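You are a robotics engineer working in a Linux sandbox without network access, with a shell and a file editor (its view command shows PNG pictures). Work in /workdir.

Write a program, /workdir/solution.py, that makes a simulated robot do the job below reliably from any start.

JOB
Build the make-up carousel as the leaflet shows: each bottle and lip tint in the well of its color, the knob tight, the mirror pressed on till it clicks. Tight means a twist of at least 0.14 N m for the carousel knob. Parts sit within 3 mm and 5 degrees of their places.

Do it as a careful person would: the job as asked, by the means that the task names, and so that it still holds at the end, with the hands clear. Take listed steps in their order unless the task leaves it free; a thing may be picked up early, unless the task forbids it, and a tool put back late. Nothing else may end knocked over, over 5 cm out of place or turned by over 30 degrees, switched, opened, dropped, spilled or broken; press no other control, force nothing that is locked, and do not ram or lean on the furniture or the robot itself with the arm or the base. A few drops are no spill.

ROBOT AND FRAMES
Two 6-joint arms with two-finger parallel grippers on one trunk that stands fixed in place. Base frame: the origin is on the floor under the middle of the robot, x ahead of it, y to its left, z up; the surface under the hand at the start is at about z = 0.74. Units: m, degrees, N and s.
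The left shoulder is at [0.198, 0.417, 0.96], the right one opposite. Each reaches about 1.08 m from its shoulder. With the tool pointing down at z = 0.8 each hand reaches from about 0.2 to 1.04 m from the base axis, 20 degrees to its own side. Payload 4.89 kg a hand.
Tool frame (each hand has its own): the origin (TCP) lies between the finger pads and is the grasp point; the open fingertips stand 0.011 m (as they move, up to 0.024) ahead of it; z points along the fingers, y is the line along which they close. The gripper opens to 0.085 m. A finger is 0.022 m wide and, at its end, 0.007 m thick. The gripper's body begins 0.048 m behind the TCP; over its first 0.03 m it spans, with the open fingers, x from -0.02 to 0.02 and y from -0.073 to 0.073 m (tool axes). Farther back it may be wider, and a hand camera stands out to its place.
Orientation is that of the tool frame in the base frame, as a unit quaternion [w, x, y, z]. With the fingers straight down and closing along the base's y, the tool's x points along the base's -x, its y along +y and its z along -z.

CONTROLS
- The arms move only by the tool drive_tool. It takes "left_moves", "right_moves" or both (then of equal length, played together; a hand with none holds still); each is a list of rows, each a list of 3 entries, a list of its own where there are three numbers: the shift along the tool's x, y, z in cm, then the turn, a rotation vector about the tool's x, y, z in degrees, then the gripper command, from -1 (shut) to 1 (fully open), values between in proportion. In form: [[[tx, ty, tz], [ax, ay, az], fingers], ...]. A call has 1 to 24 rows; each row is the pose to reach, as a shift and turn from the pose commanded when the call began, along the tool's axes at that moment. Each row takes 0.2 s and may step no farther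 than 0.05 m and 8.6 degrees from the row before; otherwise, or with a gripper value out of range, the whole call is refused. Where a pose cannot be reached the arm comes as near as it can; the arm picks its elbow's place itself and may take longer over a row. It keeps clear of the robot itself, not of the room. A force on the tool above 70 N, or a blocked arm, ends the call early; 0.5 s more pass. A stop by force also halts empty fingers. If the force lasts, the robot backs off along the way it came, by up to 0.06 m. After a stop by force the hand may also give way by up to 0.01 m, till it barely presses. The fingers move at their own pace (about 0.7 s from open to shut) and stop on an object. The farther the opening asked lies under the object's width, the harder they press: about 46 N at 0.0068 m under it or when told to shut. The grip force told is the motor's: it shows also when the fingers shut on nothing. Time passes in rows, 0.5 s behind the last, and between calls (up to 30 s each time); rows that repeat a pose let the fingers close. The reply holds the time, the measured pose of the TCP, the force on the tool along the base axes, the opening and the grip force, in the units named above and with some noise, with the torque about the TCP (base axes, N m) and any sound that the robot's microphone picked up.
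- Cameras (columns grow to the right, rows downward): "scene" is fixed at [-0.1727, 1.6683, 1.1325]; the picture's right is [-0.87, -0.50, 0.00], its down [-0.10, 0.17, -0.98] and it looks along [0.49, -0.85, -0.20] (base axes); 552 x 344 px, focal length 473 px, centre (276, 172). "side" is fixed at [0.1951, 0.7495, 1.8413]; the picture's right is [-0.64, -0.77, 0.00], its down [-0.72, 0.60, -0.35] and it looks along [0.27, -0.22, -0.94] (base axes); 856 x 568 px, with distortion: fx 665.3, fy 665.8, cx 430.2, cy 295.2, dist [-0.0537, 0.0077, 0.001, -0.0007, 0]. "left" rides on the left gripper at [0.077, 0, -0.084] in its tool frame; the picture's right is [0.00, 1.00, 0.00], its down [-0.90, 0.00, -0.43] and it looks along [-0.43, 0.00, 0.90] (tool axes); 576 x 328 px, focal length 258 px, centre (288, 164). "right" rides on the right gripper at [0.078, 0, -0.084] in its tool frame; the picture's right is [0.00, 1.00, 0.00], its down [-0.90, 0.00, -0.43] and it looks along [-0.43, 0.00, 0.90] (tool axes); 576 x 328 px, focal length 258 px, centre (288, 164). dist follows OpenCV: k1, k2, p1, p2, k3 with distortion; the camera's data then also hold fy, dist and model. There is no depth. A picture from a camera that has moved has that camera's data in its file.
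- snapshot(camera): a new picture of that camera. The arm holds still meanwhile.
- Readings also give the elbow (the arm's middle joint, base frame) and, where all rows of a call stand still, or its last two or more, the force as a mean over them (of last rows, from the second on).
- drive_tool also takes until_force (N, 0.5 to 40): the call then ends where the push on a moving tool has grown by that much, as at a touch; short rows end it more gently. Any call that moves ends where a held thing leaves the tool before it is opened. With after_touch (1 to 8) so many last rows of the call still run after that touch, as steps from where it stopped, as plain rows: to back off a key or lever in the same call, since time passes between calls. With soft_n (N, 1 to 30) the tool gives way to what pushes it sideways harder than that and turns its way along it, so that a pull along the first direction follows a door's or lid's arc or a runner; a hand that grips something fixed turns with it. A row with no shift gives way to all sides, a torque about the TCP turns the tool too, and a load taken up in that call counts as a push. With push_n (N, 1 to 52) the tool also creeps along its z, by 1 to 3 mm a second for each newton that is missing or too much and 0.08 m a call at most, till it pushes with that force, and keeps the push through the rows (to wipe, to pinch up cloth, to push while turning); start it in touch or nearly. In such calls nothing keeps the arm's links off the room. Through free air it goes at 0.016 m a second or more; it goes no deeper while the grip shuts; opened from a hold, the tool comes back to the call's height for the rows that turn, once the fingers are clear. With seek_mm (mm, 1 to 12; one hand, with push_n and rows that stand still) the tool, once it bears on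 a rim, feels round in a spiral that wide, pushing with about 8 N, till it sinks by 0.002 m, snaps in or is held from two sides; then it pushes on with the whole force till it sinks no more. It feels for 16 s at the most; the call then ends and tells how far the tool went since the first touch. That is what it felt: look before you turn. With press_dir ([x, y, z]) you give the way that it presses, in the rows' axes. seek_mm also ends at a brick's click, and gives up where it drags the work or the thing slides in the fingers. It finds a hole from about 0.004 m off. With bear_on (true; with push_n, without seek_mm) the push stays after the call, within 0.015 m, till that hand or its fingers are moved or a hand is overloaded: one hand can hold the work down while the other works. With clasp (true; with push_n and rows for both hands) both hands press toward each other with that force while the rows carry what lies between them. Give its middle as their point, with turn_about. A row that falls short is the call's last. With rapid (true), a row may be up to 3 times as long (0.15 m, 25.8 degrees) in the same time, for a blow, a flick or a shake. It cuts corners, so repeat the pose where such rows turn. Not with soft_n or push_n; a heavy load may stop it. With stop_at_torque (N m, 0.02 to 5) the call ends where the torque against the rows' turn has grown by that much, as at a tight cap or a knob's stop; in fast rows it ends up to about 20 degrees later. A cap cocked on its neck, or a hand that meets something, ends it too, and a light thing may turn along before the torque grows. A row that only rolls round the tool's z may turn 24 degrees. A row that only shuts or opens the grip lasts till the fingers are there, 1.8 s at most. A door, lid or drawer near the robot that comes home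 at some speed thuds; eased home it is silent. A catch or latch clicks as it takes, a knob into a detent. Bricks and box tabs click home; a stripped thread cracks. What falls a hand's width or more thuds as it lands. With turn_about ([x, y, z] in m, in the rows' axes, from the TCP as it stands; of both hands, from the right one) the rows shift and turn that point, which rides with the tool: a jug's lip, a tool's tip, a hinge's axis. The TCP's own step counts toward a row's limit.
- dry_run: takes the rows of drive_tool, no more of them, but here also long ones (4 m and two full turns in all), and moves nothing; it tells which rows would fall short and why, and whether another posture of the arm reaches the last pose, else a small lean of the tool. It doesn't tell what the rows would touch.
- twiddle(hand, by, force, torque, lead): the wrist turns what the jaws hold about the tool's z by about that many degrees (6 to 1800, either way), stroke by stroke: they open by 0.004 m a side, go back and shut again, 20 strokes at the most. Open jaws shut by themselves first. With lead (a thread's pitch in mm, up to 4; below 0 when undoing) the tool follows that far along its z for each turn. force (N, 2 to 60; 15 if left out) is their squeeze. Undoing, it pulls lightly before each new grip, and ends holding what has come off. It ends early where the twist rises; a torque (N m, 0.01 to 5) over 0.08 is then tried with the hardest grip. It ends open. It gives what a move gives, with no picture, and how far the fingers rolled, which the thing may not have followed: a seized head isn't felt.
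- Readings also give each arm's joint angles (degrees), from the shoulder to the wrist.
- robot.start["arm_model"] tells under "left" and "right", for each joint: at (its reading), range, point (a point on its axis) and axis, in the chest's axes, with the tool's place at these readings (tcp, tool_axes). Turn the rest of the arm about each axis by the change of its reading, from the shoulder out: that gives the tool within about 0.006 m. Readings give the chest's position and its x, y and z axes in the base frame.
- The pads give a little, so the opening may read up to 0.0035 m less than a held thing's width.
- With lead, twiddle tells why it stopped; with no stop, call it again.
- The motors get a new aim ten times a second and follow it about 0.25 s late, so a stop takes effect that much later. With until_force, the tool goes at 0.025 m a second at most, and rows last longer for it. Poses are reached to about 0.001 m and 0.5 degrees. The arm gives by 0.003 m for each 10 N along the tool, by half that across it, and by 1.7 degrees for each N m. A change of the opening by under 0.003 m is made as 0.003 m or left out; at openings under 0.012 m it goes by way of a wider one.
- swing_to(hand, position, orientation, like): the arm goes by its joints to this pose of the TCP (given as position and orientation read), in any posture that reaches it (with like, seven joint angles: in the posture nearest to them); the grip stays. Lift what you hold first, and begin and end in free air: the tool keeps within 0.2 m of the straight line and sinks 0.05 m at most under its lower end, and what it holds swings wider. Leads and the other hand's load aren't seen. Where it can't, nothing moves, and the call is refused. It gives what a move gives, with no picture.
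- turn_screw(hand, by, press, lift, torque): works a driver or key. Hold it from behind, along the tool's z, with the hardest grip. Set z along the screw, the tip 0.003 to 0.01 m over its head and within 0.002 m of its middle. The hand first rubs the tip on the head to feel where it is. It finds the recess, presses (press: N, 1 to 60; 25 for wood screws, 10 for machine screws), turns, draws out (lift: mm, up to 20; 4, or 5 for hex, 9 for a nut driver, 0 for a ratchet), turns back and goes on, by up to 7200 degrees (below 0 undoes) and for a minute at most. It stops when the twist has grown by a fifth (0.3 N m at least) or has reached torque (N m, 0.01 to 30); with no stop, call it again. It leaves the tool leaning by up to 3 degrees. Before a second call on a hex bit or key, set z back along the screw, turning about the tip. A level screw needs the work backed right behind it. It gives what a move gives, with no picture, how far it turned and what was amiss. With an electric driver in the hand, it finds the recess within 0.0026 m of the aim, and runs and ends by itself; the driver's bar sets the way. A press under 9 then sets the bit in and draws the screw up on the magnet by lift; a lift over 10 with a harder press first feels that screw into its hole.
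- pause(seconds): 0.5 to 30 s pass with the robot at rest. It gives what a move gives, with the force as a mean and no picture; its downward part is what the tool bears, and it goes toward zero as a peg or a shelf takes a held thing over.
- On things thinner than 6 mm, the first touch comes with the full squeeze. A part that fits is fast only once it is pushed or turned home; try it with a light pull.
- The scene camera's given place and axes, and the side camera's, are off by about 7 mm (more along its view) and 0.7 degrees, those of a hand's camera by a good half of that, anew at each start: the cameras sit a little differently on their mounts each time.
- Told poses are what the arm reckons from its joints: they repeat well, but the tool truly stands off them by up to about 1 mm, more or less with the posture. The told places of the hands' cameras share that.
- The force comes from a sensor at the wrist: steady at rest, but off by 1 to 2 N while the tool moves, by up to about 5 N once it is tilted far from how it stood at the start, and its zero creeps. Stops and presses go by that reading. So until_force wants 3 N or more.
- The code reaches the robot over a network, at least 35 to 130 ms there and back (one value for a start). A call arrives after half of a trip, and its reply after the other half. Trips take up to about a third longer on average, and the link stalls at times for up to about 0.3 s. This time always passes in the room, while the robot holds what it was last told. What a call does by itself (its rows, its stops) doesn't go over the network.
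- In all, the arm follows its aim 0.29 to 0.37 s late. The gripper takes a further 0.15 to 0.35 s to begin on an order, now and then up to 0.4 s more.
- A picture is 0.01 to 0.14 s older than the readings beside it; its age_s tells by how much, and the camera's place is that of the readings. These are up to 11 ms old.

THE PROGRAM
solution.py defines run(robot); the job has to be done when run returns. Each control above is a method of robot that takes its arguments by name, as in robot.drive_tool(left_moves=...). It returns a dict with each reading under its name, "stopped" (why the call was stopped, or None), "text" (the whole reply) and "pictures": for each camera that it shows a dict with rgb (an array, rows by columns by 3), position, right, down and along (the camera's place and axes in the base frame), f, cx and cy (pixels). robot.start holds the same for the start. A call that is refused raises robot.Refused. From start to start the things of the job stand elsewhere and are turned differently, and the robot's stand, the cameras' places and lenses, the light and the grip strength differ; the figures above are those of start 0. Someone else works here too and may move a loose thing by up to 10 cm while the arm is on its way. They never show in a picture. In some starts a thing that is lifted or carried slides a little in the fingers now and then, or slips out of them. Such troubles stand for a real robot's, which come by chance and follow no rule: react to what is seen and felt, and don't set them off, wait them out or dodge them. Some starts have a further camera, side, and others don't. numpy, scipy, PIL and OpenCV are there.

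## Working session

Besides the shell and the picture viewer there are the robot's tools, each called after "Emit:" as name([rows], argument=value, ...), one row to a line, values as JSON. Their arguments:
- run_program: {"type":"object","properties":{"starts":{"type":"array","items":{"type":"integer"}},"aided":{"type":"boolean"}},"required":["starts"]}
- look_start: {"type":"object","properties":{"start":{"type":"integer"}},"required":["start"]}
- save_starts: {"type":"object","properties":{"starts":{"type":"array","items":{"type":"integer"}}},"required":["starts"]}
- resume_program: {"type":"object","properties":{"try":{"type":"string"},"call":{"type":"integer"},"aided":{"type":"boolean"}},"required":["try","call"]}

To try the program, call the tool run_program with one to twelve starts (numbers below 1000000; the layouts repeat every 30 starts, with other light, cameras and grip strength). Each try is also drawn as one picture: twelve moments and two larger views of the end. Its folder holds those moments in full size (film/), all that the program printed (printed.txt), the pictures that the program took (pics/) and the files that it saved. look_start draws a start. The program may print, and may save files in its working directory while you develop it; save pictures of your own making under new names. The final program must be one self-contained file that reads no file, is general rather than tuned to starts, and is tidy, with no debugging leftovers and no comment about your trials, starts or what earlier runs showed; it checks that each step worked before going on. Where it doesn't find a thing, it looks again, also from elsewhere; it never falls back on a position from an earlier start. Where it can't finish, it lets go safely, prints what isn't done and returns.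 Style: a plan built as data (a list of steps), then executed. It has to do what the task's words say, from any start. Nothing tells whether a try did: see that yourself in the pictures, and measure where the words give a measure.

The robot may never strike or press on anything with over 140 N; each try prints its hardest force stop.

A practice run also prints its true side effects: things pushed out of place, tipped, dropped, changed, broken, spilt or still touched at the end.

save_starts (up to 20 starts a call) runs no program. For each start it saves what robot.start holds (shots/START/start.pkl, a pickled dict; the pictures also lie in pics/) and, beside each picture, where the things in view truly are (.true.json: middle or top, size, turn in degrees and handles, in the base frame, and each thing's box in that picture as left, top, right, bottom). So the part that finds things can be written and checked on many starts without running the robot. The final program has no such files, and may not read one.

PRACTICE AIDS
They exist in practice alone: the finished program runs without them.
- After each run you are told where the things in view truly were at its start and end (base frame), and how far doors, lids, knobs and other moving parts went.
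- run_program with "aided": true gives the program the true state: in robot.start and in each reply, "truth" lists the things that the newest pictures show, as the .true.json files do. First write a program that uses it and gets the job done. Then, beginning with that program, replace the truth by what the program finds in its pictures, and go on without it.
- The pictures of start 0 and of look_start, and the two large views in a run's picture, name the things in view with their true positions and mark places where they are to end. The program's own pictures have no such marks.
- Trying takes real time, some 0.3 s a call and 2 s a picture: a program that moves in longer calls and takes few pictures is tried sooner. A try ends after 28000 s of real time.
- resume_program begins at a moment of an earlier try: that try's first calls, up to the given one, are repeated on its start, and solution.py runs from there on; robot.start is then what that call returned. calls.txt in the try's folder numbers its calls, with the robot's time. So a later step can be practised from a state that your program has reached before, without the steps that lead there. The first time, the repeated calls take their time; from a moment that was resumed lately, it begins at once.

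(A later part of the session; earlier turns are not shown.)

Emit:
run_program(starts=[102,105,82,86,88,89,60,64,66,85], aided=true)

```text
start 102: the program ran to its end; ended at 1320 s after 894 calls; force stops 0; side effects: none; picture: runs/042_start102/film.png
truly, at the start (base frame, m): carousel foot middle [0.774, -0.052, 0.829], turned -135.0 degrees; turntable bearing middle [0.804, 0.146, 0.752], turned -61.0 degrees; large carousel tier middle [0.95, 0.103, 0.765], turned -135.0 degrees; carousel divider middle [0.509, -0.276, 0.773], turned -135.0 degrees; carousel divider middle [0.535, -0.301, 0.773], turned -135.0 degrees; carousel divider middle [0.56, -0.327, 0.773], turned -135.0 degrees; carousel divider middle [0.585, -0.352, 0.773], turned -135.0 degrees; red nail lacquer middle [0.676, 0.132, 0.779], turned 28.0 degrees; teal nail lacquer middle [0.798, 0.226, 0.779], turned -130.0 degrees; yellow nail lacquer middle [0.428, -0.117, 0.779], turned 23.0 degrees; blue nail lacquer middle [0.923, 0.259, 0.779], turned 89.0 degrees; carousel spacer middle [0.629, -0.098, 0.771], turned -135.0 degrees; small carousel tier middle [0.663, -0.256, 0.767], turned -148.0 degrees; pink lip tint middle [0.513, -0.064, 0.781], turned 108.0 degrees; orange lip tint middle [0.541, -0.011, 0.781], turned -108.0 degrees; purple lip tint middle [0.6, -0.057, 0.781], turned 61.0 degrees
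truly, at the end (base frame, m): carousel foot middle [0.774, -0.052, 0.829], turned -135.0 degrees; turntable bearing middle [0.774, -0.052, 0.772], turned -50.0 degrees; large carousel tier middle [0.775, -0.052, 0.794], turned -132.0 degrees; carousel divider middle [0.736, -0.093, 0.807], turned 47.0 degrees; carousel divider middle [0.816, -0.09, 0.807], turned -42.0 degrees; carousel divider middle [0.813, -0.01, 0.807], turned -133.0 degrees; carousel divider middle [0.733, -0.013, 0.807], turned 138.0 degrees; red nail lacquer middle [0.777, -0.116, 0.813], turned 0.0 degrees; teal nail lacquer middle [0.839, -0.048, 0.813], turned -159.0 degrees; yellow nail lacquer middle [0.772, 0.013, 0.813], turned 42.0 degrees; blue nail lacquer middle [0.71, -0.055, 0.813], turned 61.0 degrees; carousel spacer middle [0.775, -0.052, 0.834], turned 157.0 degrees; small carousel tier middle [0.774, -0.052, 0.876], turned -132.0 degrees; pink lip tint middle [0.748, -0.08, 0.895], turned 171.0 degrees; orange lip tint middle [0.803, -0.077, 0.895], turned -87.0 degrees; purple lip tint middle [0.8, -0.023, 0.895], turned 3.0 degrees
19 CPs ['Trying again: something is in the way of the large tier.', 'Trying again: the orange tint has slipped out of the fingers.']

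start 105: the program ran to its end; ended at 1954 s after 1265 calls; force stops 0; side effects: none; picture: runs/042_start105/film.png
truly, at the start (base frame, m): carousel foot middle [0.844, -0.052, 0.829], turned -135.0 degrees; turntable bearing middle [0.811, 0.155, 0.752], turned 31.0 degrees; large carousel tier middle [1.021, 0.103, 0.765], turned -135.0 degrees; carousel divider middle [0.58, -0.276, 0.773], turned -135.0 degrees; carousel divider middle [0.605, -0.301, 0.773], turned -135.0 degrees; carousel divider middle [0.631, -0.327, 0.773], turned -135.0 degrees; carousel divider middle [0.656, -0.352, 0.773], turned -135.0 degrees; red nail lacquer middle [0.646, -0.045, 0.779], turned -135.0 degrees; teal nail lacquer middle [0.911, 0.175, 0.779], turned -56.0 degrees; yellow nail lacquer middle [0.569, -0.101, 0.779], turned -175.0 degrees; blue nail lacquer middle [0.96, 0.281, 0.779], turned 104.0 degrees; carousel spacer middle [0.626, -0.19, 0.771], turned 171.0 degrees; small carousel tier middle [0.767, -0.204, 0.767], turned -142.0 degrees; pink lip tint middle [0.626, -0.108, 0.781], turned 88.0 degrees; orange lip tint middle [0.743, 0.008, 0.781], turned 158.0 degrees; purple lip tint middle [0.665, -0.007, 0.781], turned -64.0 degrees
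truly, at the end (base frame, m): carousel foot middle [0.845, -0.052, 0.829], turned -135.0 degrees; turntable bearing middle [0.845, -0.052, 0.772], turned 38.0 degrees; large carousel tier middle [0.845, -0.053, 0.794], turned -139.0 degrees; carousel divider middle [0.803, -0.09, 0.807], turned 41.0 degrees; carousel divider middle [0.808, -0.01, 0.807], turned -48.0 degrees; carousel divider middle [0.882, -0.095, 0.807], turned -49.0 degrees; carousel divider middle [0.887, -0.015, 0.807], turned -139.0 degrees; red nail lacquer middle [0.841, -0.118, 0.813], turned -139.0 degrees; teal nail lacquer middle [0.91, -0.057, 0.813], turned -68.0 degrees; yellow nail lacquer middle [0.849, 0.012, 0.813], turned -163.0 degrees; blue nail lacquer middle [0.78, -0.049, 0.813], turned 85.0 degrees; carousel spacer middle [0.845, -0.053, 0.834], turned -144.0 degrees; small carousel tier middle [0.845, -0.052, 0.876], turned -139.0 degrees; pink lip tint middle [0.816, -0.077, 0.895], turned 129.0 degrees; orange lip tint middle [0.869, -0.081, 0.895], turned 15.0 degrees; purple lip tint middle [0.874, -0.027, 0.895], turned -23.0 degrees
19 CPs ['Trying again: the bearing has slipped out of the fingers.', 'Trying again: the fingers have missed the bearing.', 'Trying again: the divider does not go in.', 'Trying again: the knob is not on its seat.']

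start 82: the program ran to its end; ended at 1164 s after 818 calls; force stops 0; side effects: none; picture: runs/042_start82/film.png
truly, at the start (base frame, m): carousel foot middle [0.809, 0.035, 0.829], turned 37.0 degrees; turntable bearing middle [0.734, 0.259, 0.752], turned -144.0 degrees; large carousel tier middle [0.986, 0.209, 0.765], turned -135.0 degrees; carousel divider middle [0.544, -0.17, 0.773], turned -135.0 degrees; carousel divider middle [0.57, -0.195, 0.773], turned -135.0 degrees; carousel divider middle [0.595, -0.221, 0.773], turned -135.0 degrees; carousel divider middle [0.621, -0.246, 0.773], turned -135.0 degrees; red nail lacquer middle [0.68, 0.145, 0.779], turned 129.0 degrees; teal nail lacquer middle [0.855, 0.298, 0.779], turned -135.0 degrees; yellow nail lacquer middle [0.544, 0.046, 0.779], turned -123.0 degrees; blue nail lacquer middle [0.967, 0.389, 0.779], turned 119.0 degrees; carousel spacer middle [0.64, 0.009, 0.771], turned 69.0 degrees; small carousel tier middle [0.7, -0.117, 0.767], turned 115.0 degrees; pink lip tint middle [0.493, -0.022, 0.781], turned 157.0 degrees; orange lip tint middle [0.646, 0.23, 0.749], turned -134.0 degrees; purple lip tint middle [0.435, -0.073, 0.781], turned 129.0 degrees
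truly, at the end (base frame, m): carousel foot middle [0.809, 0.036, 0.829], turned 37.0 degrees; turntable bearing middle [0.809, 0.036, 0.772], turned -128.0 degrees; large carousel tier middle [0.81, 0.036, 0.794], turned -136.0 degrees; carousel divider middle [0.77, -0.004, 0.807], turned -135.0 degrees; carousel divider middle [0.85, -0.005, 0.807], turned 135.0 degrees; carousel divider middle [0.851, 0.075, 0.807], turned 45.0 degrees; carousel divider middle [0.771, 0.076, 0.807], turned -46.0 degrees; red nail lacquer middle [0.809, -0.03, 0.813], turned 113.0 degrees; teal nail lacquer middle [0.875, 0.035, 0.813], turned -151.0 degrees; yellow nail lacquer middle [0.811, 0.101, 0.813], turned -124.0 degrees; blue nail lacquer middle [0.745, 0.037, 0.813], turned 105.0 degrees; carousel spacer middle [0.809, 0.036, 0.834], turned 128.0 degrees; small carousel tier middle [0.809, 0.036, 0.876], turned -134.0 degrees; pink lip tint middle [0.783, 0.009, 0.895], turned -142.0 degrees; orange lip tint middle [0.837, 0.009, 0.895], turned 30.0 degrees; purple lip tint middle [0.836, 0.064, 0.895], turned -142.0 degrees
19 CPs ['Trying again: the fingers have missed the spacer.']

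start 86: the program ran to its end; ended at 1264 s after 859 calls; force stops 0; side effects: none; picture: runs/042_start86/film.png
truly, at the start (base frame, m): carousel foot middle [0.774, -0.052, 0.829], turned -135.0 degrees; turntable bearing middle [0.767, 0.146, 0.752], turned -135.0 degrees; large carousel tier middle [0.95, 0.103, 0.765], turned -135.0 degrees; carousel divider middle [0.509, -0.276, 0.773], turned -135.0 degrees; carousel divider middle [0.535, -0.301, 0.773], turned -135.0 degrees; carousel divider middle [0.56, -0.327, 0.773], turned -135.0 degrees; carousel divider middle [0.585, -0.352, 0.773], turned -135.0 degrees; red nail lacquer middle [0.704, 0.076, 0.779], turned 73.0 degrees; teal nail lacquer middle [0.839, 0.269, 0.779], turned -51.0 degrees; yellow nail lacquer middle [0.493, -0.11, 0.779], turned -83.0 degrees; blue nail lacquer middle [0.955, 0.285, 0.779], turned 62.0 degrees; carousel spacer middle [0.59, 0.014, 0.771], turned -60.0 degrees; small carousel tier middle [0.646, -0.238, 0.767], turned -39.0 degrees; pink lip tint middle [0.51, -0.062, 0.781], turned 70.0 degrees; orange lip tint middle [0.653, -0.007, 0.781], turned -41.0 degrees; purple lip tint middle [0.53, -0.196, 0.781], turned 124.0 degrees
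truly, at the end (base frame, m): carousel foot middle [0.774, -0.052, 0.829], turned -135.0 degrees; turntable bearing middle [0.773, -0.053, 0.772], turned -141.0 degrees; large carousel tier middle [0.774, -0.053, 0.794], turned -135.0 degrees; carousel divider middle [0.734, -0.093, 0.807], turned 44.0 degrees; carousel divider middle [0.814, -0.093, 0.807], turned -45.0 degrees; carousel divider middle [0.814, -0.013, 0.807], turned -134.0 degrees; carousel divider middle [0.734, -0.013, 0.807], turned 135.0 degrees; red nail lacquer middle [0.774, -0.118, 0.813], turned 43.0 degrees; teal nail lacquer middle [0.839, -0.052, 0.813], turned -80.0 degrees; yellow nail lacquer middle [0.774, 0.012, 0.813], turned -68.0 degrees; blue nail lacquer middle [0.709, -0.053, 0.813], turned 31.0 degrees; carousel spacer middle [0.773, -0.053, 0.834], turned -29.0 degrees; small carousel tier middle [0.774, -0.052, 0.876], turned -134.0 degrees; pink lip tint middle [0.747, -0.079, 0.895], turned 132.0 degrees; orange lip tint middle [0.801, -0.079, 0.895], turned -41.0 degrees; purple lip tint middle [0.8, -0.025, 0.895], turned -145.0 degrees
19 CPs []

start 88: the program ran to its end; ended at 1239 s after 813 calls; force stops 0; side effects: none; picture: runs/042_start88/film.png
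truly, at the start (base frame, m): carousel foot middle [0.761, 0.026, 0.829], turned -109.0 degrees; turntable bearing middle [0.747, 0.283, 0.751], turned 71.0 degrees; large carousel tier middle [0.956, 0.183, 0.765], turned -135.0 degrees; carousel divider middle [0.516, -0.198, 0.773], turned -135.0 degrees; carousel divider middle [0.542, -0.223, 0.773], turned -135.0 degrees; carousel divider middle [0.567, -0.249, 0.773], turned -135.0 degrees; carousel divider middle [0.593, -0.274, 0.773], turned -135.0 degrees; red nail lacquer middle [0.617, -0.027, 0.779], turned 174.0 degrees; teal nail lacquer middle [0.832, 0.346, 0.779], turned -84.0 degrees; yellow nail lacquer middle [0.663, 0.191, 0.779], turned -27.0 degrees; blue nail lacquer middle [0.907, 0.309, 0.779], turned 41.0 degrees; carousel spacer middle [0.466, -0.058, 0.771], turned 97.0 degrees; small carousel tier middle [0.689, -0.137, 0.767], turned -135.0 degrees; pink lip tint middle [0.522, 0.018, 0.781], turned 152.0 degrees; orange lip tint middle [0.62, 0.137, 0.781], turned 176.0 degrees; purple lip tint middle [0.596, 0.098, 0.781], turned -110.0 degrees
truly, at the end (base frame, m): carousel foot middle [0.761, 0.025, 0.829], turned -109.0 degrees; turntable bearing middle [0.761, 0.026, 0.772], turned 54.0 degrees; large carousel tier middle [0.762, 0.025, 0.794], turned -134.0 degrees; carousel divider middle [0.722, -0.015, 0.807], turned -134.0 degrees; carousel divider middle [0.803, -0.014, 0.807], turned 136.0 degrees; carousel divider middle [0.801, 0.066, 0.807], turned 46.0 degrees; carousel divider middle [0.721, 0.065, 0.807], turned -44.0 degrees; red nail lacquer middle [0.763, -0.039, 0.813], turned 172.0 degrees; teal nail lacquer middle [0.826, 0.027, 0.813], turned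 -99.0 degrees; yellow nail lacquer middle [0.76, 0.091, 0.813], turned -41.0 degrees; blue nail lacquer middle [0.696, 0.024, 0.813], turned 12.0 degrees; carousel spacer middle [0.761, 0.026, 0.834], turned 143.0 degrees; small carousel tier middle [0.761, 0.025, 0.876], turned -133.0 degrees; pink lip tint middle [0.735, -0.003, 0.895], turned -147.0 degrees; orange lip tint middle [0.789, -0.001, 0.895], turned 133.0 degrees; purple lip tint middle [0.788, 0.053, 0.895], turned -64.0 degrees
19 CPs ['Trying again: the bearing has slipped out of the fingers.']

start 89: the program ran to its end; ended at 1166 s after 836 calls; force stops 0; side effects: none; picture: runs/042_start89/film.png
truly, at the start (base frame, m): carousel foot middle [0.758, 0.102, 0.829], turned 119.0 degrees; turntable bearing middle [0.717, 0.308, 0.752], turned 51.0 degrees; large carousel tier middle [0.95, 0.245, 0.765], turned -135.0 degrees; carousel divider middle [0.509, -0.134, 0.773], turned -135.0 degrees; carousel divider middle [0.535, -0.16, 0.773], turned -135.0 degrees; carousel divider middle [0.56, -0.185, 0.773], turned -135.0 degrees; carousel divider middle [0.585, -0.211, 0.773], turned -135.0 degrees; red nail lacquer middle [0.56, -0.052, 0.779], turned 99.0 degrees; teal nail lacquer middle [0.808, 0.328, 0.779], turned 111.0 degrees; yellow nail lacquer middle [0.554, 0.123, 0.779], turned -77.0 degrees; blue nail lacquer middle [0.945, 0.425, 0.779], turned -71.0 degrees; carousel spacer middle [0.651, 0.241, 0.771], turned -45.0 degrees; small carousel tier middle [0.667, -0.093, 0.767], turned 138.0 degrees; pink lip tint middle [0.514, 0.083, 0.781], turned -104.0 degrees; orange lip tint middle [0.608, 0.191, 0.781], turned -40.0 degrees; purple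 lip tint middle [0.6, 0.059, 0.781], turned -84.0 degrees
truly, at the end (base frame, m): carousel foot middle [0.758, 0.102, 0.829], turned 119.0 degrees; turntable bearing middle [0.758, 0.102, 0.772], turned 35.0 degrees; large carousel tier middle [0.758, 0.102, 0.794], turned -136.0 degrees; carousel divider middle [0.717, 0.062, 0.807], turned -136.0 degrees; carousel divider middle [0.797, 0.062, 0.807], turned 134.0 degrees; carousel divider middle [0.799, 0.142, 0.807], turned 44.0 degrees; carousel divider middle [0.717, 0.143, 0.807], turned 134.0 degrees; red nail lacquer middle [0.757, 0.036, 0.813], turned 100.0 degrees; teal nail lacquer middle [0.822, 0.101, 0.813], turned 95.0 degrees; yellow nail lacquer middle [0.758, 0.166, 0.813], turned -92.0 degrees; blue nail lacquer middle [0.692, 0.102, 0.813], turned -101.0 degrees; carousel spacer middle [0.758, 0.102, 0.834], turned -69.0 degrees; small carousel tier middle [0.758, 0.102, 0.876], turned -135.0 degrees; pink lip tint middle [0.731, 0.076, 0.895], turned -45.0 degrees; orange lip tint middle [0.784, 0.075, 0.895], turned -56.0 degrees; purple lip tint middle [0.784, 0.128, 0.895], turned -25.0 degrees
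19 CPs ['Trying again: the fingers have missed the knob.']

start 60: the program ran to its end; ended at 1560 s after 1001 calls; force stops 0; side effects: none; picture: runs/042_start60/film.png
truly, at the start (base frame, m): carousel foot middle [0.484, 0.51, 0.829], turned -90.0 degrees; turntable bearing middle [0.34, 0.683, 0.752], turned 145.0 degrees; large carousel tier middle [0.495, 0.815, 0.765], turned 176.0 degrees; carousel divider middle [0.455, 0.165, 0.773], turned -90.0 degrees; carousel divider middle [0.491, 0.165, 0.773], turned -90.0 degrees; carousel divider middle [0.527, 0.165, 0.773], turned -90.0 degrees; carousel divider middle [0.563, 0.165, 0.773], turned -90.0 degrees; red nail lacquer middle [0.367, 0.375, 0.779], turned -21.0 degrees; teal nail lacquer middle [0.314, 0.765, 0.779], turned -95.0 degrees; yellow nail lacquer middle [0.446, 0.351, 0.779], turned 84.0 degrees; blue nail lacquer middle [0.335, 0.834, 0.779], turned 4.0 degrees; carousel spacer middle [0.336, 0.26, 0.771], turned -168.0 degrees; small carousel tier middle [0.534, 0.33, 0.767], turned -90.0 degrees; pink lip tint middle [0.306, 0.167, 0.781], turned -139.0 degrees; orange lip tint middle [0.369, 0.583, 0.781], turned 164.0 degrees; purple lip tint middle [0.274, 0.58, 0.773], turned -145.0 degrees
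truly, at the end (base frame, m): carousel foot middle [0.483, 0.505, 0.829], turned -94.0 degrees; turntable bearing middle [0.483, 0.504, 0.772], turned 82.0 degrees; large carousel tier middle [0.483, 0.505, 0.794], turned 175.0 degrees; carousel divider middle [0.426, 0.508, 0.807], turned -5.0 degrees; carousel divider middle [0.476, 0.448, 0.807], turned 85.0 degrees; carousel divider middle [0.539, 0.499, 0.807], turned -5.0 degrees; carousel divider middle [0.488, 0.562, 0.807], turned -95.0 degrees; red nail lacquer middle [0.434, 0.463, 0.813], turned -13.0 degrees; teal nail lacquer middle [0.525, 0.456, 0.813], turned -158.0 degrees; yellow nail lacquer middle [0.533, 0.548, 0.813], turned 95.0 degrees; blue nail lacquer middle [0.441, 0.556, 0.813], turned -61.0 degrees; carousel spacer middle [0.483, 0.504, 0.834], turned 110.0 degrees; small carousel tier middle [0.483, 0.504, 0.876], turned 175.0 degrees; pink lip tint middle [0.445, 0.508, 0.895], turned -101.0 degrees; orange lip tint middle [0.48, 0.467, 0.895], turned -169.0 degrees; purple lip tint middle [0.521, 0.501, 0.895], turned 171.0 degrees
19 CPs ['Trying again: the fingers have missed the bearing.', 'Trying again: something is in the way of the mirror.', 'Trying again: something is in the way of the mirror.']

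start 64: the program ran to its end; ended at 1241 s after 872 calls; force stops 0; side effects: none; picture: runs/042_start64/film.png
truly, at the start (base frame, m): carousel foot middle [0.745, 0.026, 0.829], turned 85.0 degrees; turntable bearing middle [0.767, 0.216, 0.752], turned -135.0 degrees; large carousel tier middle [0.95, 0.174, 0.765], turned -135.0 degrees; carousel divider middle [0.509, -0.205, 0.773], turned -135.0 degrees; carousel divider middle [0.535, -0.231, 0.773], turned -135.0 degrees; carousel divider middle [0.56, -0.256, 0.773], turned -135.0 degrees; carousel divider middle [0.585, -0.281, 0.773], turned -135.0 degrees; red nail lacquer middle [0.525, -0.021, 0.779], turned -62.0 degrees; teal nail lacquer middle [0.853, 0.262, 0.779], turned 90.0 degrees; yellow nail lacquer middle [0.566, 0.091, 0.779], turned -4.0 degrees; blue nail lacquer middle [0.858, 0.322, 0.779], turned 134.0 degrees; carousel spacer middle [0.407, -0.074, 0.771], turned 168.0 degrees; small carousel tier middle [0.647, -0.166, 0.767], turned -34.0 degrees; pink lip tint middle [0.576, -0.001, 0.781], turned 10.0 degrees; orange lip tint middle [0.626, 0.105, 0.781], turned 60.0 degrees; purple lip tint middle [0.603, 0.145, 0.773], turned 33.0 degrees
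truly, at the end (base frame, m): carousel foot middle [0.745, 0.026, 0.829], turned 85.0 degrees; turntable bearing middle [0.745, 0.026, 0.772], turned -150.0 degrees; large carousel tier middle [0.745, 0.026, 0.794], turned -136.0 degrees; carousel divider middle [0.704, -0.013, 0.807], turned -136.0 degrees; carousel divider middle [0.784, -0.014, 0.807], turned 133.0 degrees; carousel divider middle [0.785, 0.066, 0.807], turned 44.0 degrees; carousel divider middle [0.705, 0.068, 0.807], turned -47.0 degrees; red nail lacquer middle [0.743, -0.039, 0.813], turned -65.0 degrees; teal nail lacquer middle [0.809, 0.025, 0.813], turned 73.0 degrees; yellow nail lacquer middle [0.746, 0.091, 0.813], turned 110.0 degrees; blue nail lacquer middle [0.679, 0.028, 0.813], turned 118.0 degrees; carousel spacer middle [0.745, 0.026, 0.834], turned -156.0 degrees; small carousel tier middle [0.745, 0.026, 0.876], turned -138.0 degrees; pink lip tint middle [0.717, 0.001, 0.895], turned 68.0 degrees; orange lip tint middle [0.77, -0.001, 0.895], turned 42.0 degrees; purple lip tint middle [0.772, 0.052, 0.895], turned 76.0 degrees
19 CPs ['Trying again: the yellow bottle has slipped out of the fingers.']

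start 66: the program ran to its end; ended at 1402 s after 890 calls; force stops 0; side effects: none; picture: runs/042_start66/film.png
truly, at the start (base frame, m): carousel foot middle [0.774, -0.052, 0.829], turned -135.0 degrees; turntable bearing middle [0.748, 0.122, 0.752], turned -36.0 degrees; large carousel tier middle [0.95, 0.103, 0.765], turned -135.0 degrees; carousel divider middle [0.509, -0.276, 0.773], turned -135.0 degrees; carousel divider middle [0.535, -0.301, 0.773], turned -135.0 degrees; carousel divider middle [0.56, -0.327, 0.773], turned -135.0 degrees; carousel divider middle [0.585, -0.352, 0.773], turned -135.0 degrees; red nail lacquer middle [0.646, -0.09, 0.779], turned -42.0 degrees; teal nail lacquer middle [0.777, 0.227, 0.779], turned 168.0 degrees; yellow nail lacquer middle [0.645, 0.099, 0.779], turned -143.0 degrees; blue nail lacquer middle [0.849, 0.206, 0.779], turned -138.0 degrees; carousel spacer middle [0.593, 0.033, 0.771], turned -30.0 degrees; small carousel tier middle [0.648, -0.252, 0.767], turned 164.0 degrees; pink lip tint middle [0.486, -0.165, 0.781], turned -40.0 degrees; orange lip tint middle [0.533, 0.047, 0.749], turned -143.0 degrees; purple lip tint middle [0.462, -0.114, 0.781], turned 150.0 degrees
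truly, at the end (base frame, m): carousel foot middle [0.773, -0.053, 0.829], turned -136.0 degrees; turntable bearing middle [0.773, -0.053, 0.772], turned -52.0 degrees; large carousel tier middle [0.773, -0.053, 0.794], turned -136.0 degrees; carousel divider middle [0.732, -0.092, 0.807], turned 44.0 degrees; carousel divider middle [0.812, -0.093, 0.807], turned -46.0 degrees; carousel divider middle [0.814, -0.013, 0.807], turned -137.0 degrees; carousel divider middle [0.734, -0.011, 0.807], turned 134.0 degrees; red nail lacquer middle [0.772, -0.117, 0.813], turned -59.0 degrees; teal nail lacquer middle [0.838, -0.053, 0.813], turned 137.0 degrees; yellow nail lacquer middle [0.774, 0.012, 0.813], turned -159.0 degrees; blue nail lacquer middle [0.708, -0.052, 0.813], turned -169.0 degrees; carousel spacer middle [0.773, -0.053, 0.834], turned -3.0 degrees; small carousel tier middle [0.773, -0.052, 0.876], turned -135.0 degrees; pink lip tint middle [0.746, -0.08, 0.895], turned 35.0 degrees; orange lip tint middle [0.799, -0.079, 0.895], turned -166.0 degrees; purple lip tint middle [0.8, -0.026, 0.895], turned -120.0 degrees
19 CPs ['Trying again: the small tier is no longer where it was.']

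start 85: the program ran to its end; ended at 1548 s after 988 calls; force stops 0; side effects: none; picture: runs/042_start85/film.png
truly, at the start (base frame, m): carousel foot middle [0.434, 0.46, 0.829], turned -90.0 degrees; turntable bearing middle [0.245, 0.551, 0.752], turned 137.0 degrees; large carousel tier middle [0.449, 0.695, 0.765], turned -90.0 degrees; carousel divider middle [0.405, 0.115, 0.773], turned -90.0 degrees; carousel divider middle [0.441, 0.115, 0.773], turned -90.0 degrees; carousel divider middle [0.477, 0.115, 0.773], turned -90.0 degrees; carousel divider middle [0.513, 0.115, 0.773], turned -90.0 degrees; red nail lacquer middle [0.409, 0.302, 0.779], turned 143.0 degrees; teal nail lacquer middle [0.26, 0.691, 0.779], turned 67.0 degrees; yellow nail lacquer middle [0.3, 0.427, 0.779], turned 155.0 degrees; blue nail lacquer middle [0.329, 0.775, 0.779], turned 4.0 degrees; carousel spacer middle [0.413, 0.213, 0.771], turned 75.0 degrees; small carousel tier middle [0.498, 0.248, 0.767], turned 90.0 degrees; pink lip tint middle [0.245, 0.306, 0.781], turned 42.0 degrees; orange lip tint middle [0.327, 0.321, 0.781], turned 161.0 degrees; purple lip tint middle [0.257, 0.412, 0.781], turned -104.0 degrees
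truly, at the end (base frame, m): carousel foot middle [0.435, 0.46, 0.829], turned -91.0 degrees; large carousel tier middle [0.435, 0.46, 0.794], turned -92.0 degrees; carousel divider middle [0.433, 0.403, 0.807], turned 88.0 degrees; carousel divider middle [0.492, 0.458, 0.807], turned -2.0 degrees; carousel divider middle [0.437, 0.516, 0.807], turned -92.0 degrees; carousel divider middle [0.378, 0.462, 0.807], turned -2.0 degrees; red nail lacquer middle [0.48, 0.413, 0.813], turned 155.0 degrees; teal nail lacquer middle [0.483, 0.504, 0.813], turned 19.0 degrees; yellow nail lacquer middle [0.39, 0.507, 0.813], turned 169.0 degrees; blue nail lacquer middle [0.387, 0.415, 0.813], turned -43.0 degrees; carousel spacer middle [0.435, 0.46, 0.834], turned -165.0 degrees; small carousel tier middle [0.435, 0.461, 0.876], turned -91.0 degrees; pink lip tint middle [0.434, 0.423, 0.895], turned 12.0 degrees; orange lip tint middle [0.473, 0.46, 0.895], turned -171.0 degrees; purple lip tint middle [0.435, 0.499, 0.895], turned -30.0 degrees; brown lip tint middle [0.396, 0.461, 0.895], turned 44.0 degrees
19 CPs []
```

```bash
cd /workdir
ls runs/042_start102 runs/042_start102/film; for r in runs/042_*; do echo $r; grep -h 'twist\|push touch\|pushed\|Stopping' $r/log.txt | cut -c1-160 | tail -4; done
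```

```text
runs/042_start102:
calls.txt
cp00.pkl
cp01.pkl
cp02.pkl
cp03.pkl
cp04.pkl
cp05.pkl
cp06.pkl
cp07.pkl
cp08.pkl
cp09.pkl
cp10.pkl
cp11.pkl
cp12.pkl
cp13.pkl
cp14.pkl
cp15.pkl
cp16.pkl
cp17.pkl
cp18.pkl
film
film.png
log.txt
pics
printed.txt
solution.py
st
start.pkl

runs/042_start102/film:
00_0s.png
01_41s.png
02_102s.png
03_167s.png
04_235s.png
05_326s.png
06_453s.png
07_619s.png
08_806s.png
09_1000s.png
10_1171s.png
11_1320s.png
runs/042_start102
  > twist 0.11 -0.01
  > twist 0.12 -0.01
  > twist 0.18 -0.01
  > twist 0.2 -0.01
runs/042_start105
  > pushed -0.4
  > twist 0.15 -0.02
  > twist 0.15 -0.02
  > twist 0.22 -0.02
runs/042_start60
  > twist 0.16 0.0
  > twist 0.2 0.0
  > twist 0.2 0.0
  > twist 0.24 0.0
runs/042_start64
  > pushed 0.9
  > twist 0.18 0.01
  > twist 0.21 0.01
  > twist 0.23 0.01
runs/042_start66
  > twist 0.1 -0.01
  > twist 0.2 -0.01
  > push touch 1.4
  > pushed -0.0
runs/042_start82
  > twist 0.16 0.0
  > twist 0.17 0.0
  > twist 0.21 0.0
  > twist 0.23 0.0
runs/042_start85
  > twist 0.18 0.0
  > twist 0.22 0.0
  > push touch 0.7
  > pushed -0.4
runs/042_start86
  > twist 0.19 0.01
  > twist 0.2 0.01
  > twist 0.22 0.01
  > twist 0.25 0.01
runs/042_start88
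  > twist 0.1 -0.02
  > twist 0.16 -0.02
  > twist 0.17 -0.02
  > twist 0.21 -0.02
runs/042_start89
  > twist 0.11 -0.01
  > twist 0.13 -0.01
  > twist 0.15 -0.01
  > twist 0.2 -0.01
```

View /workdir/runs/042_start105/film.png

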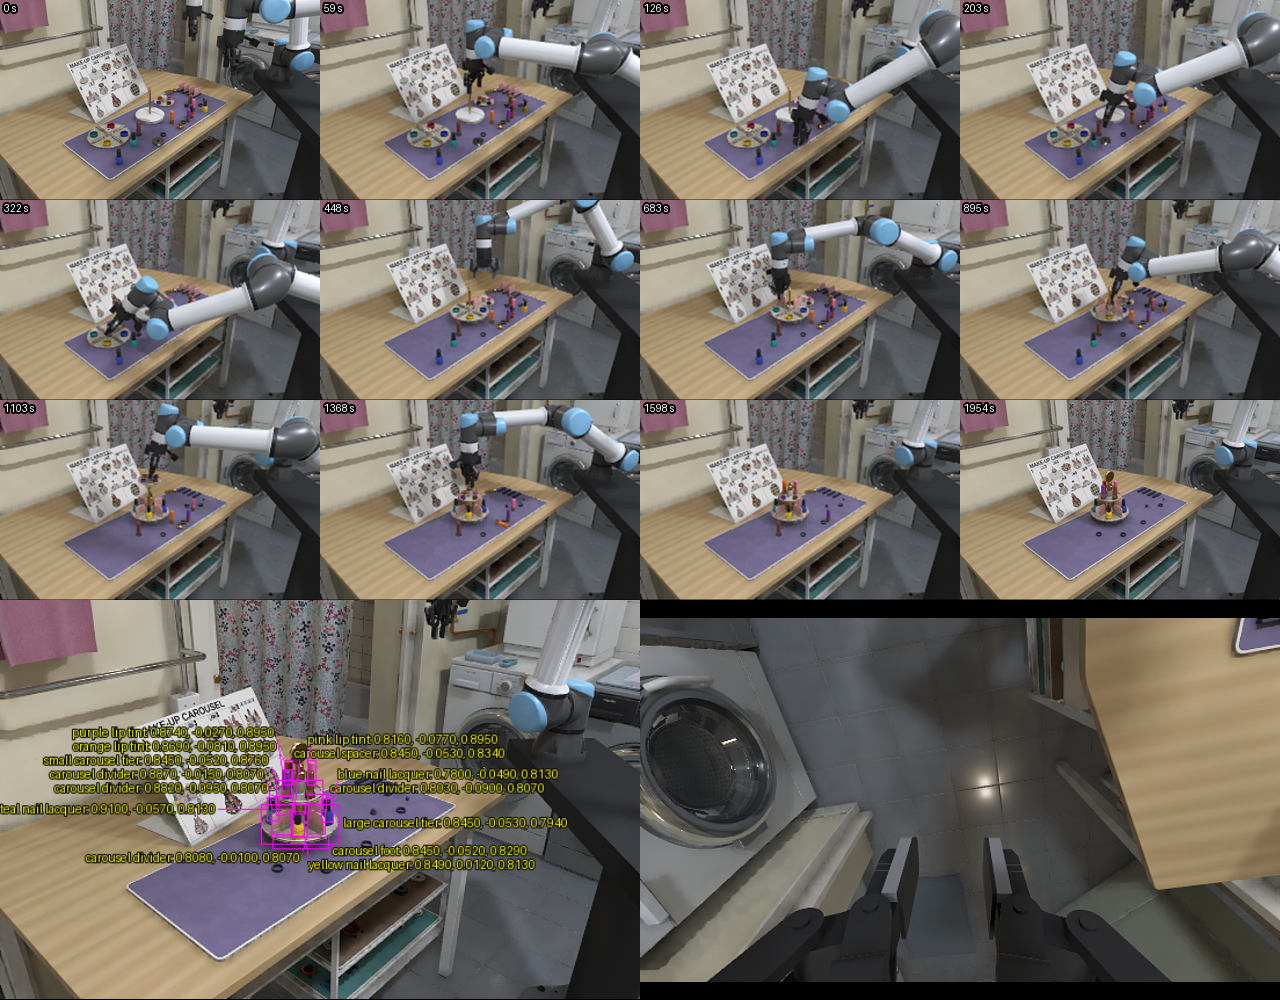

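```bash
cd /workdir && cat lg; grep -n 'Trying\|^CP\|perform' runs/042_start105/log.txt | cut -c1-200 | head -70
```

```text
#!/bin/sh
# usage: lg [run prefix] -> compact log
cat $(ls -d /workdir/runs/${1}* | tail -1)/log.txt | sed "s/np.float64(\([0-9.]\{4\}\)[0-9]*)/\1/; s/{'until_force': /uf/; s/} z/ z/; s/, /,/g; s/stopped in row/r/; s/-0\.0,/0,/g; s/-0\.0\]/0]/g; s/\b0\.0\b/0/g; s/^ *//; s/ drive / /" | grep -v pause | cut -c1-${2:-220}
2:CP 0 call 57 t=98 cpu=57 pic=18 bearing
10:  > Trying again: the bearing has slipped out of the fingers.
18:  > Trying again: the fingers have missed the bearing.
62:CP 1 call 213 t=310 cpu=65 pic=60 large tier
82:CP 2 call 250 t=369 cpu=72 pic=70 divider
98:CP 3 call 278 t=412 cpu=76 pic=79 divider
202:  > Trying again: the divider does not go in.
220:CP 4 call 453 t=696 cpu=110 pic=119 divider
243:CP 5 call 490 t=756 cpu=117 pic=130 divider
259:CP 6 call 577 t=864 cpu=128 pic=157 red bottle
275:CP 7 call 604 t=902 cpu=133 pic=166 teal bottle
289:CP 8 call 634 t=942 cpu=136 pic=176 yellow bottle
305:CP 9 call 664 t=987 cpu=142 pic=186 blue bottle
321:CP 10 call 694 t=1030 cpu=147 pic=196 spacer
340:CP 11 call 730 t=1082 cpu=153 pic=208 small tier
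358:CP 12 call 765 t=1132 cpu=161 pic=219 washer
376:CP 13 call 801 t=1180 cpu=169 pic=231 knob
397:  > Trying again: the knob is not on its seat.
436:CP 14 call 964 t=1460 cpu=182 pic=267 pink tint
455:CP 15 call 997 t=1515 cpu=188 pic=277 orange tint
473:CP 16 call 1041 t=1590 cpu=202 pic=290 purple tint
490:CP 17 call 1074 t=1640 cpu=206 pic=300 brown tint
509:CP 18 call 1104 t=1680 cpu=211 pic=310 mirror
```

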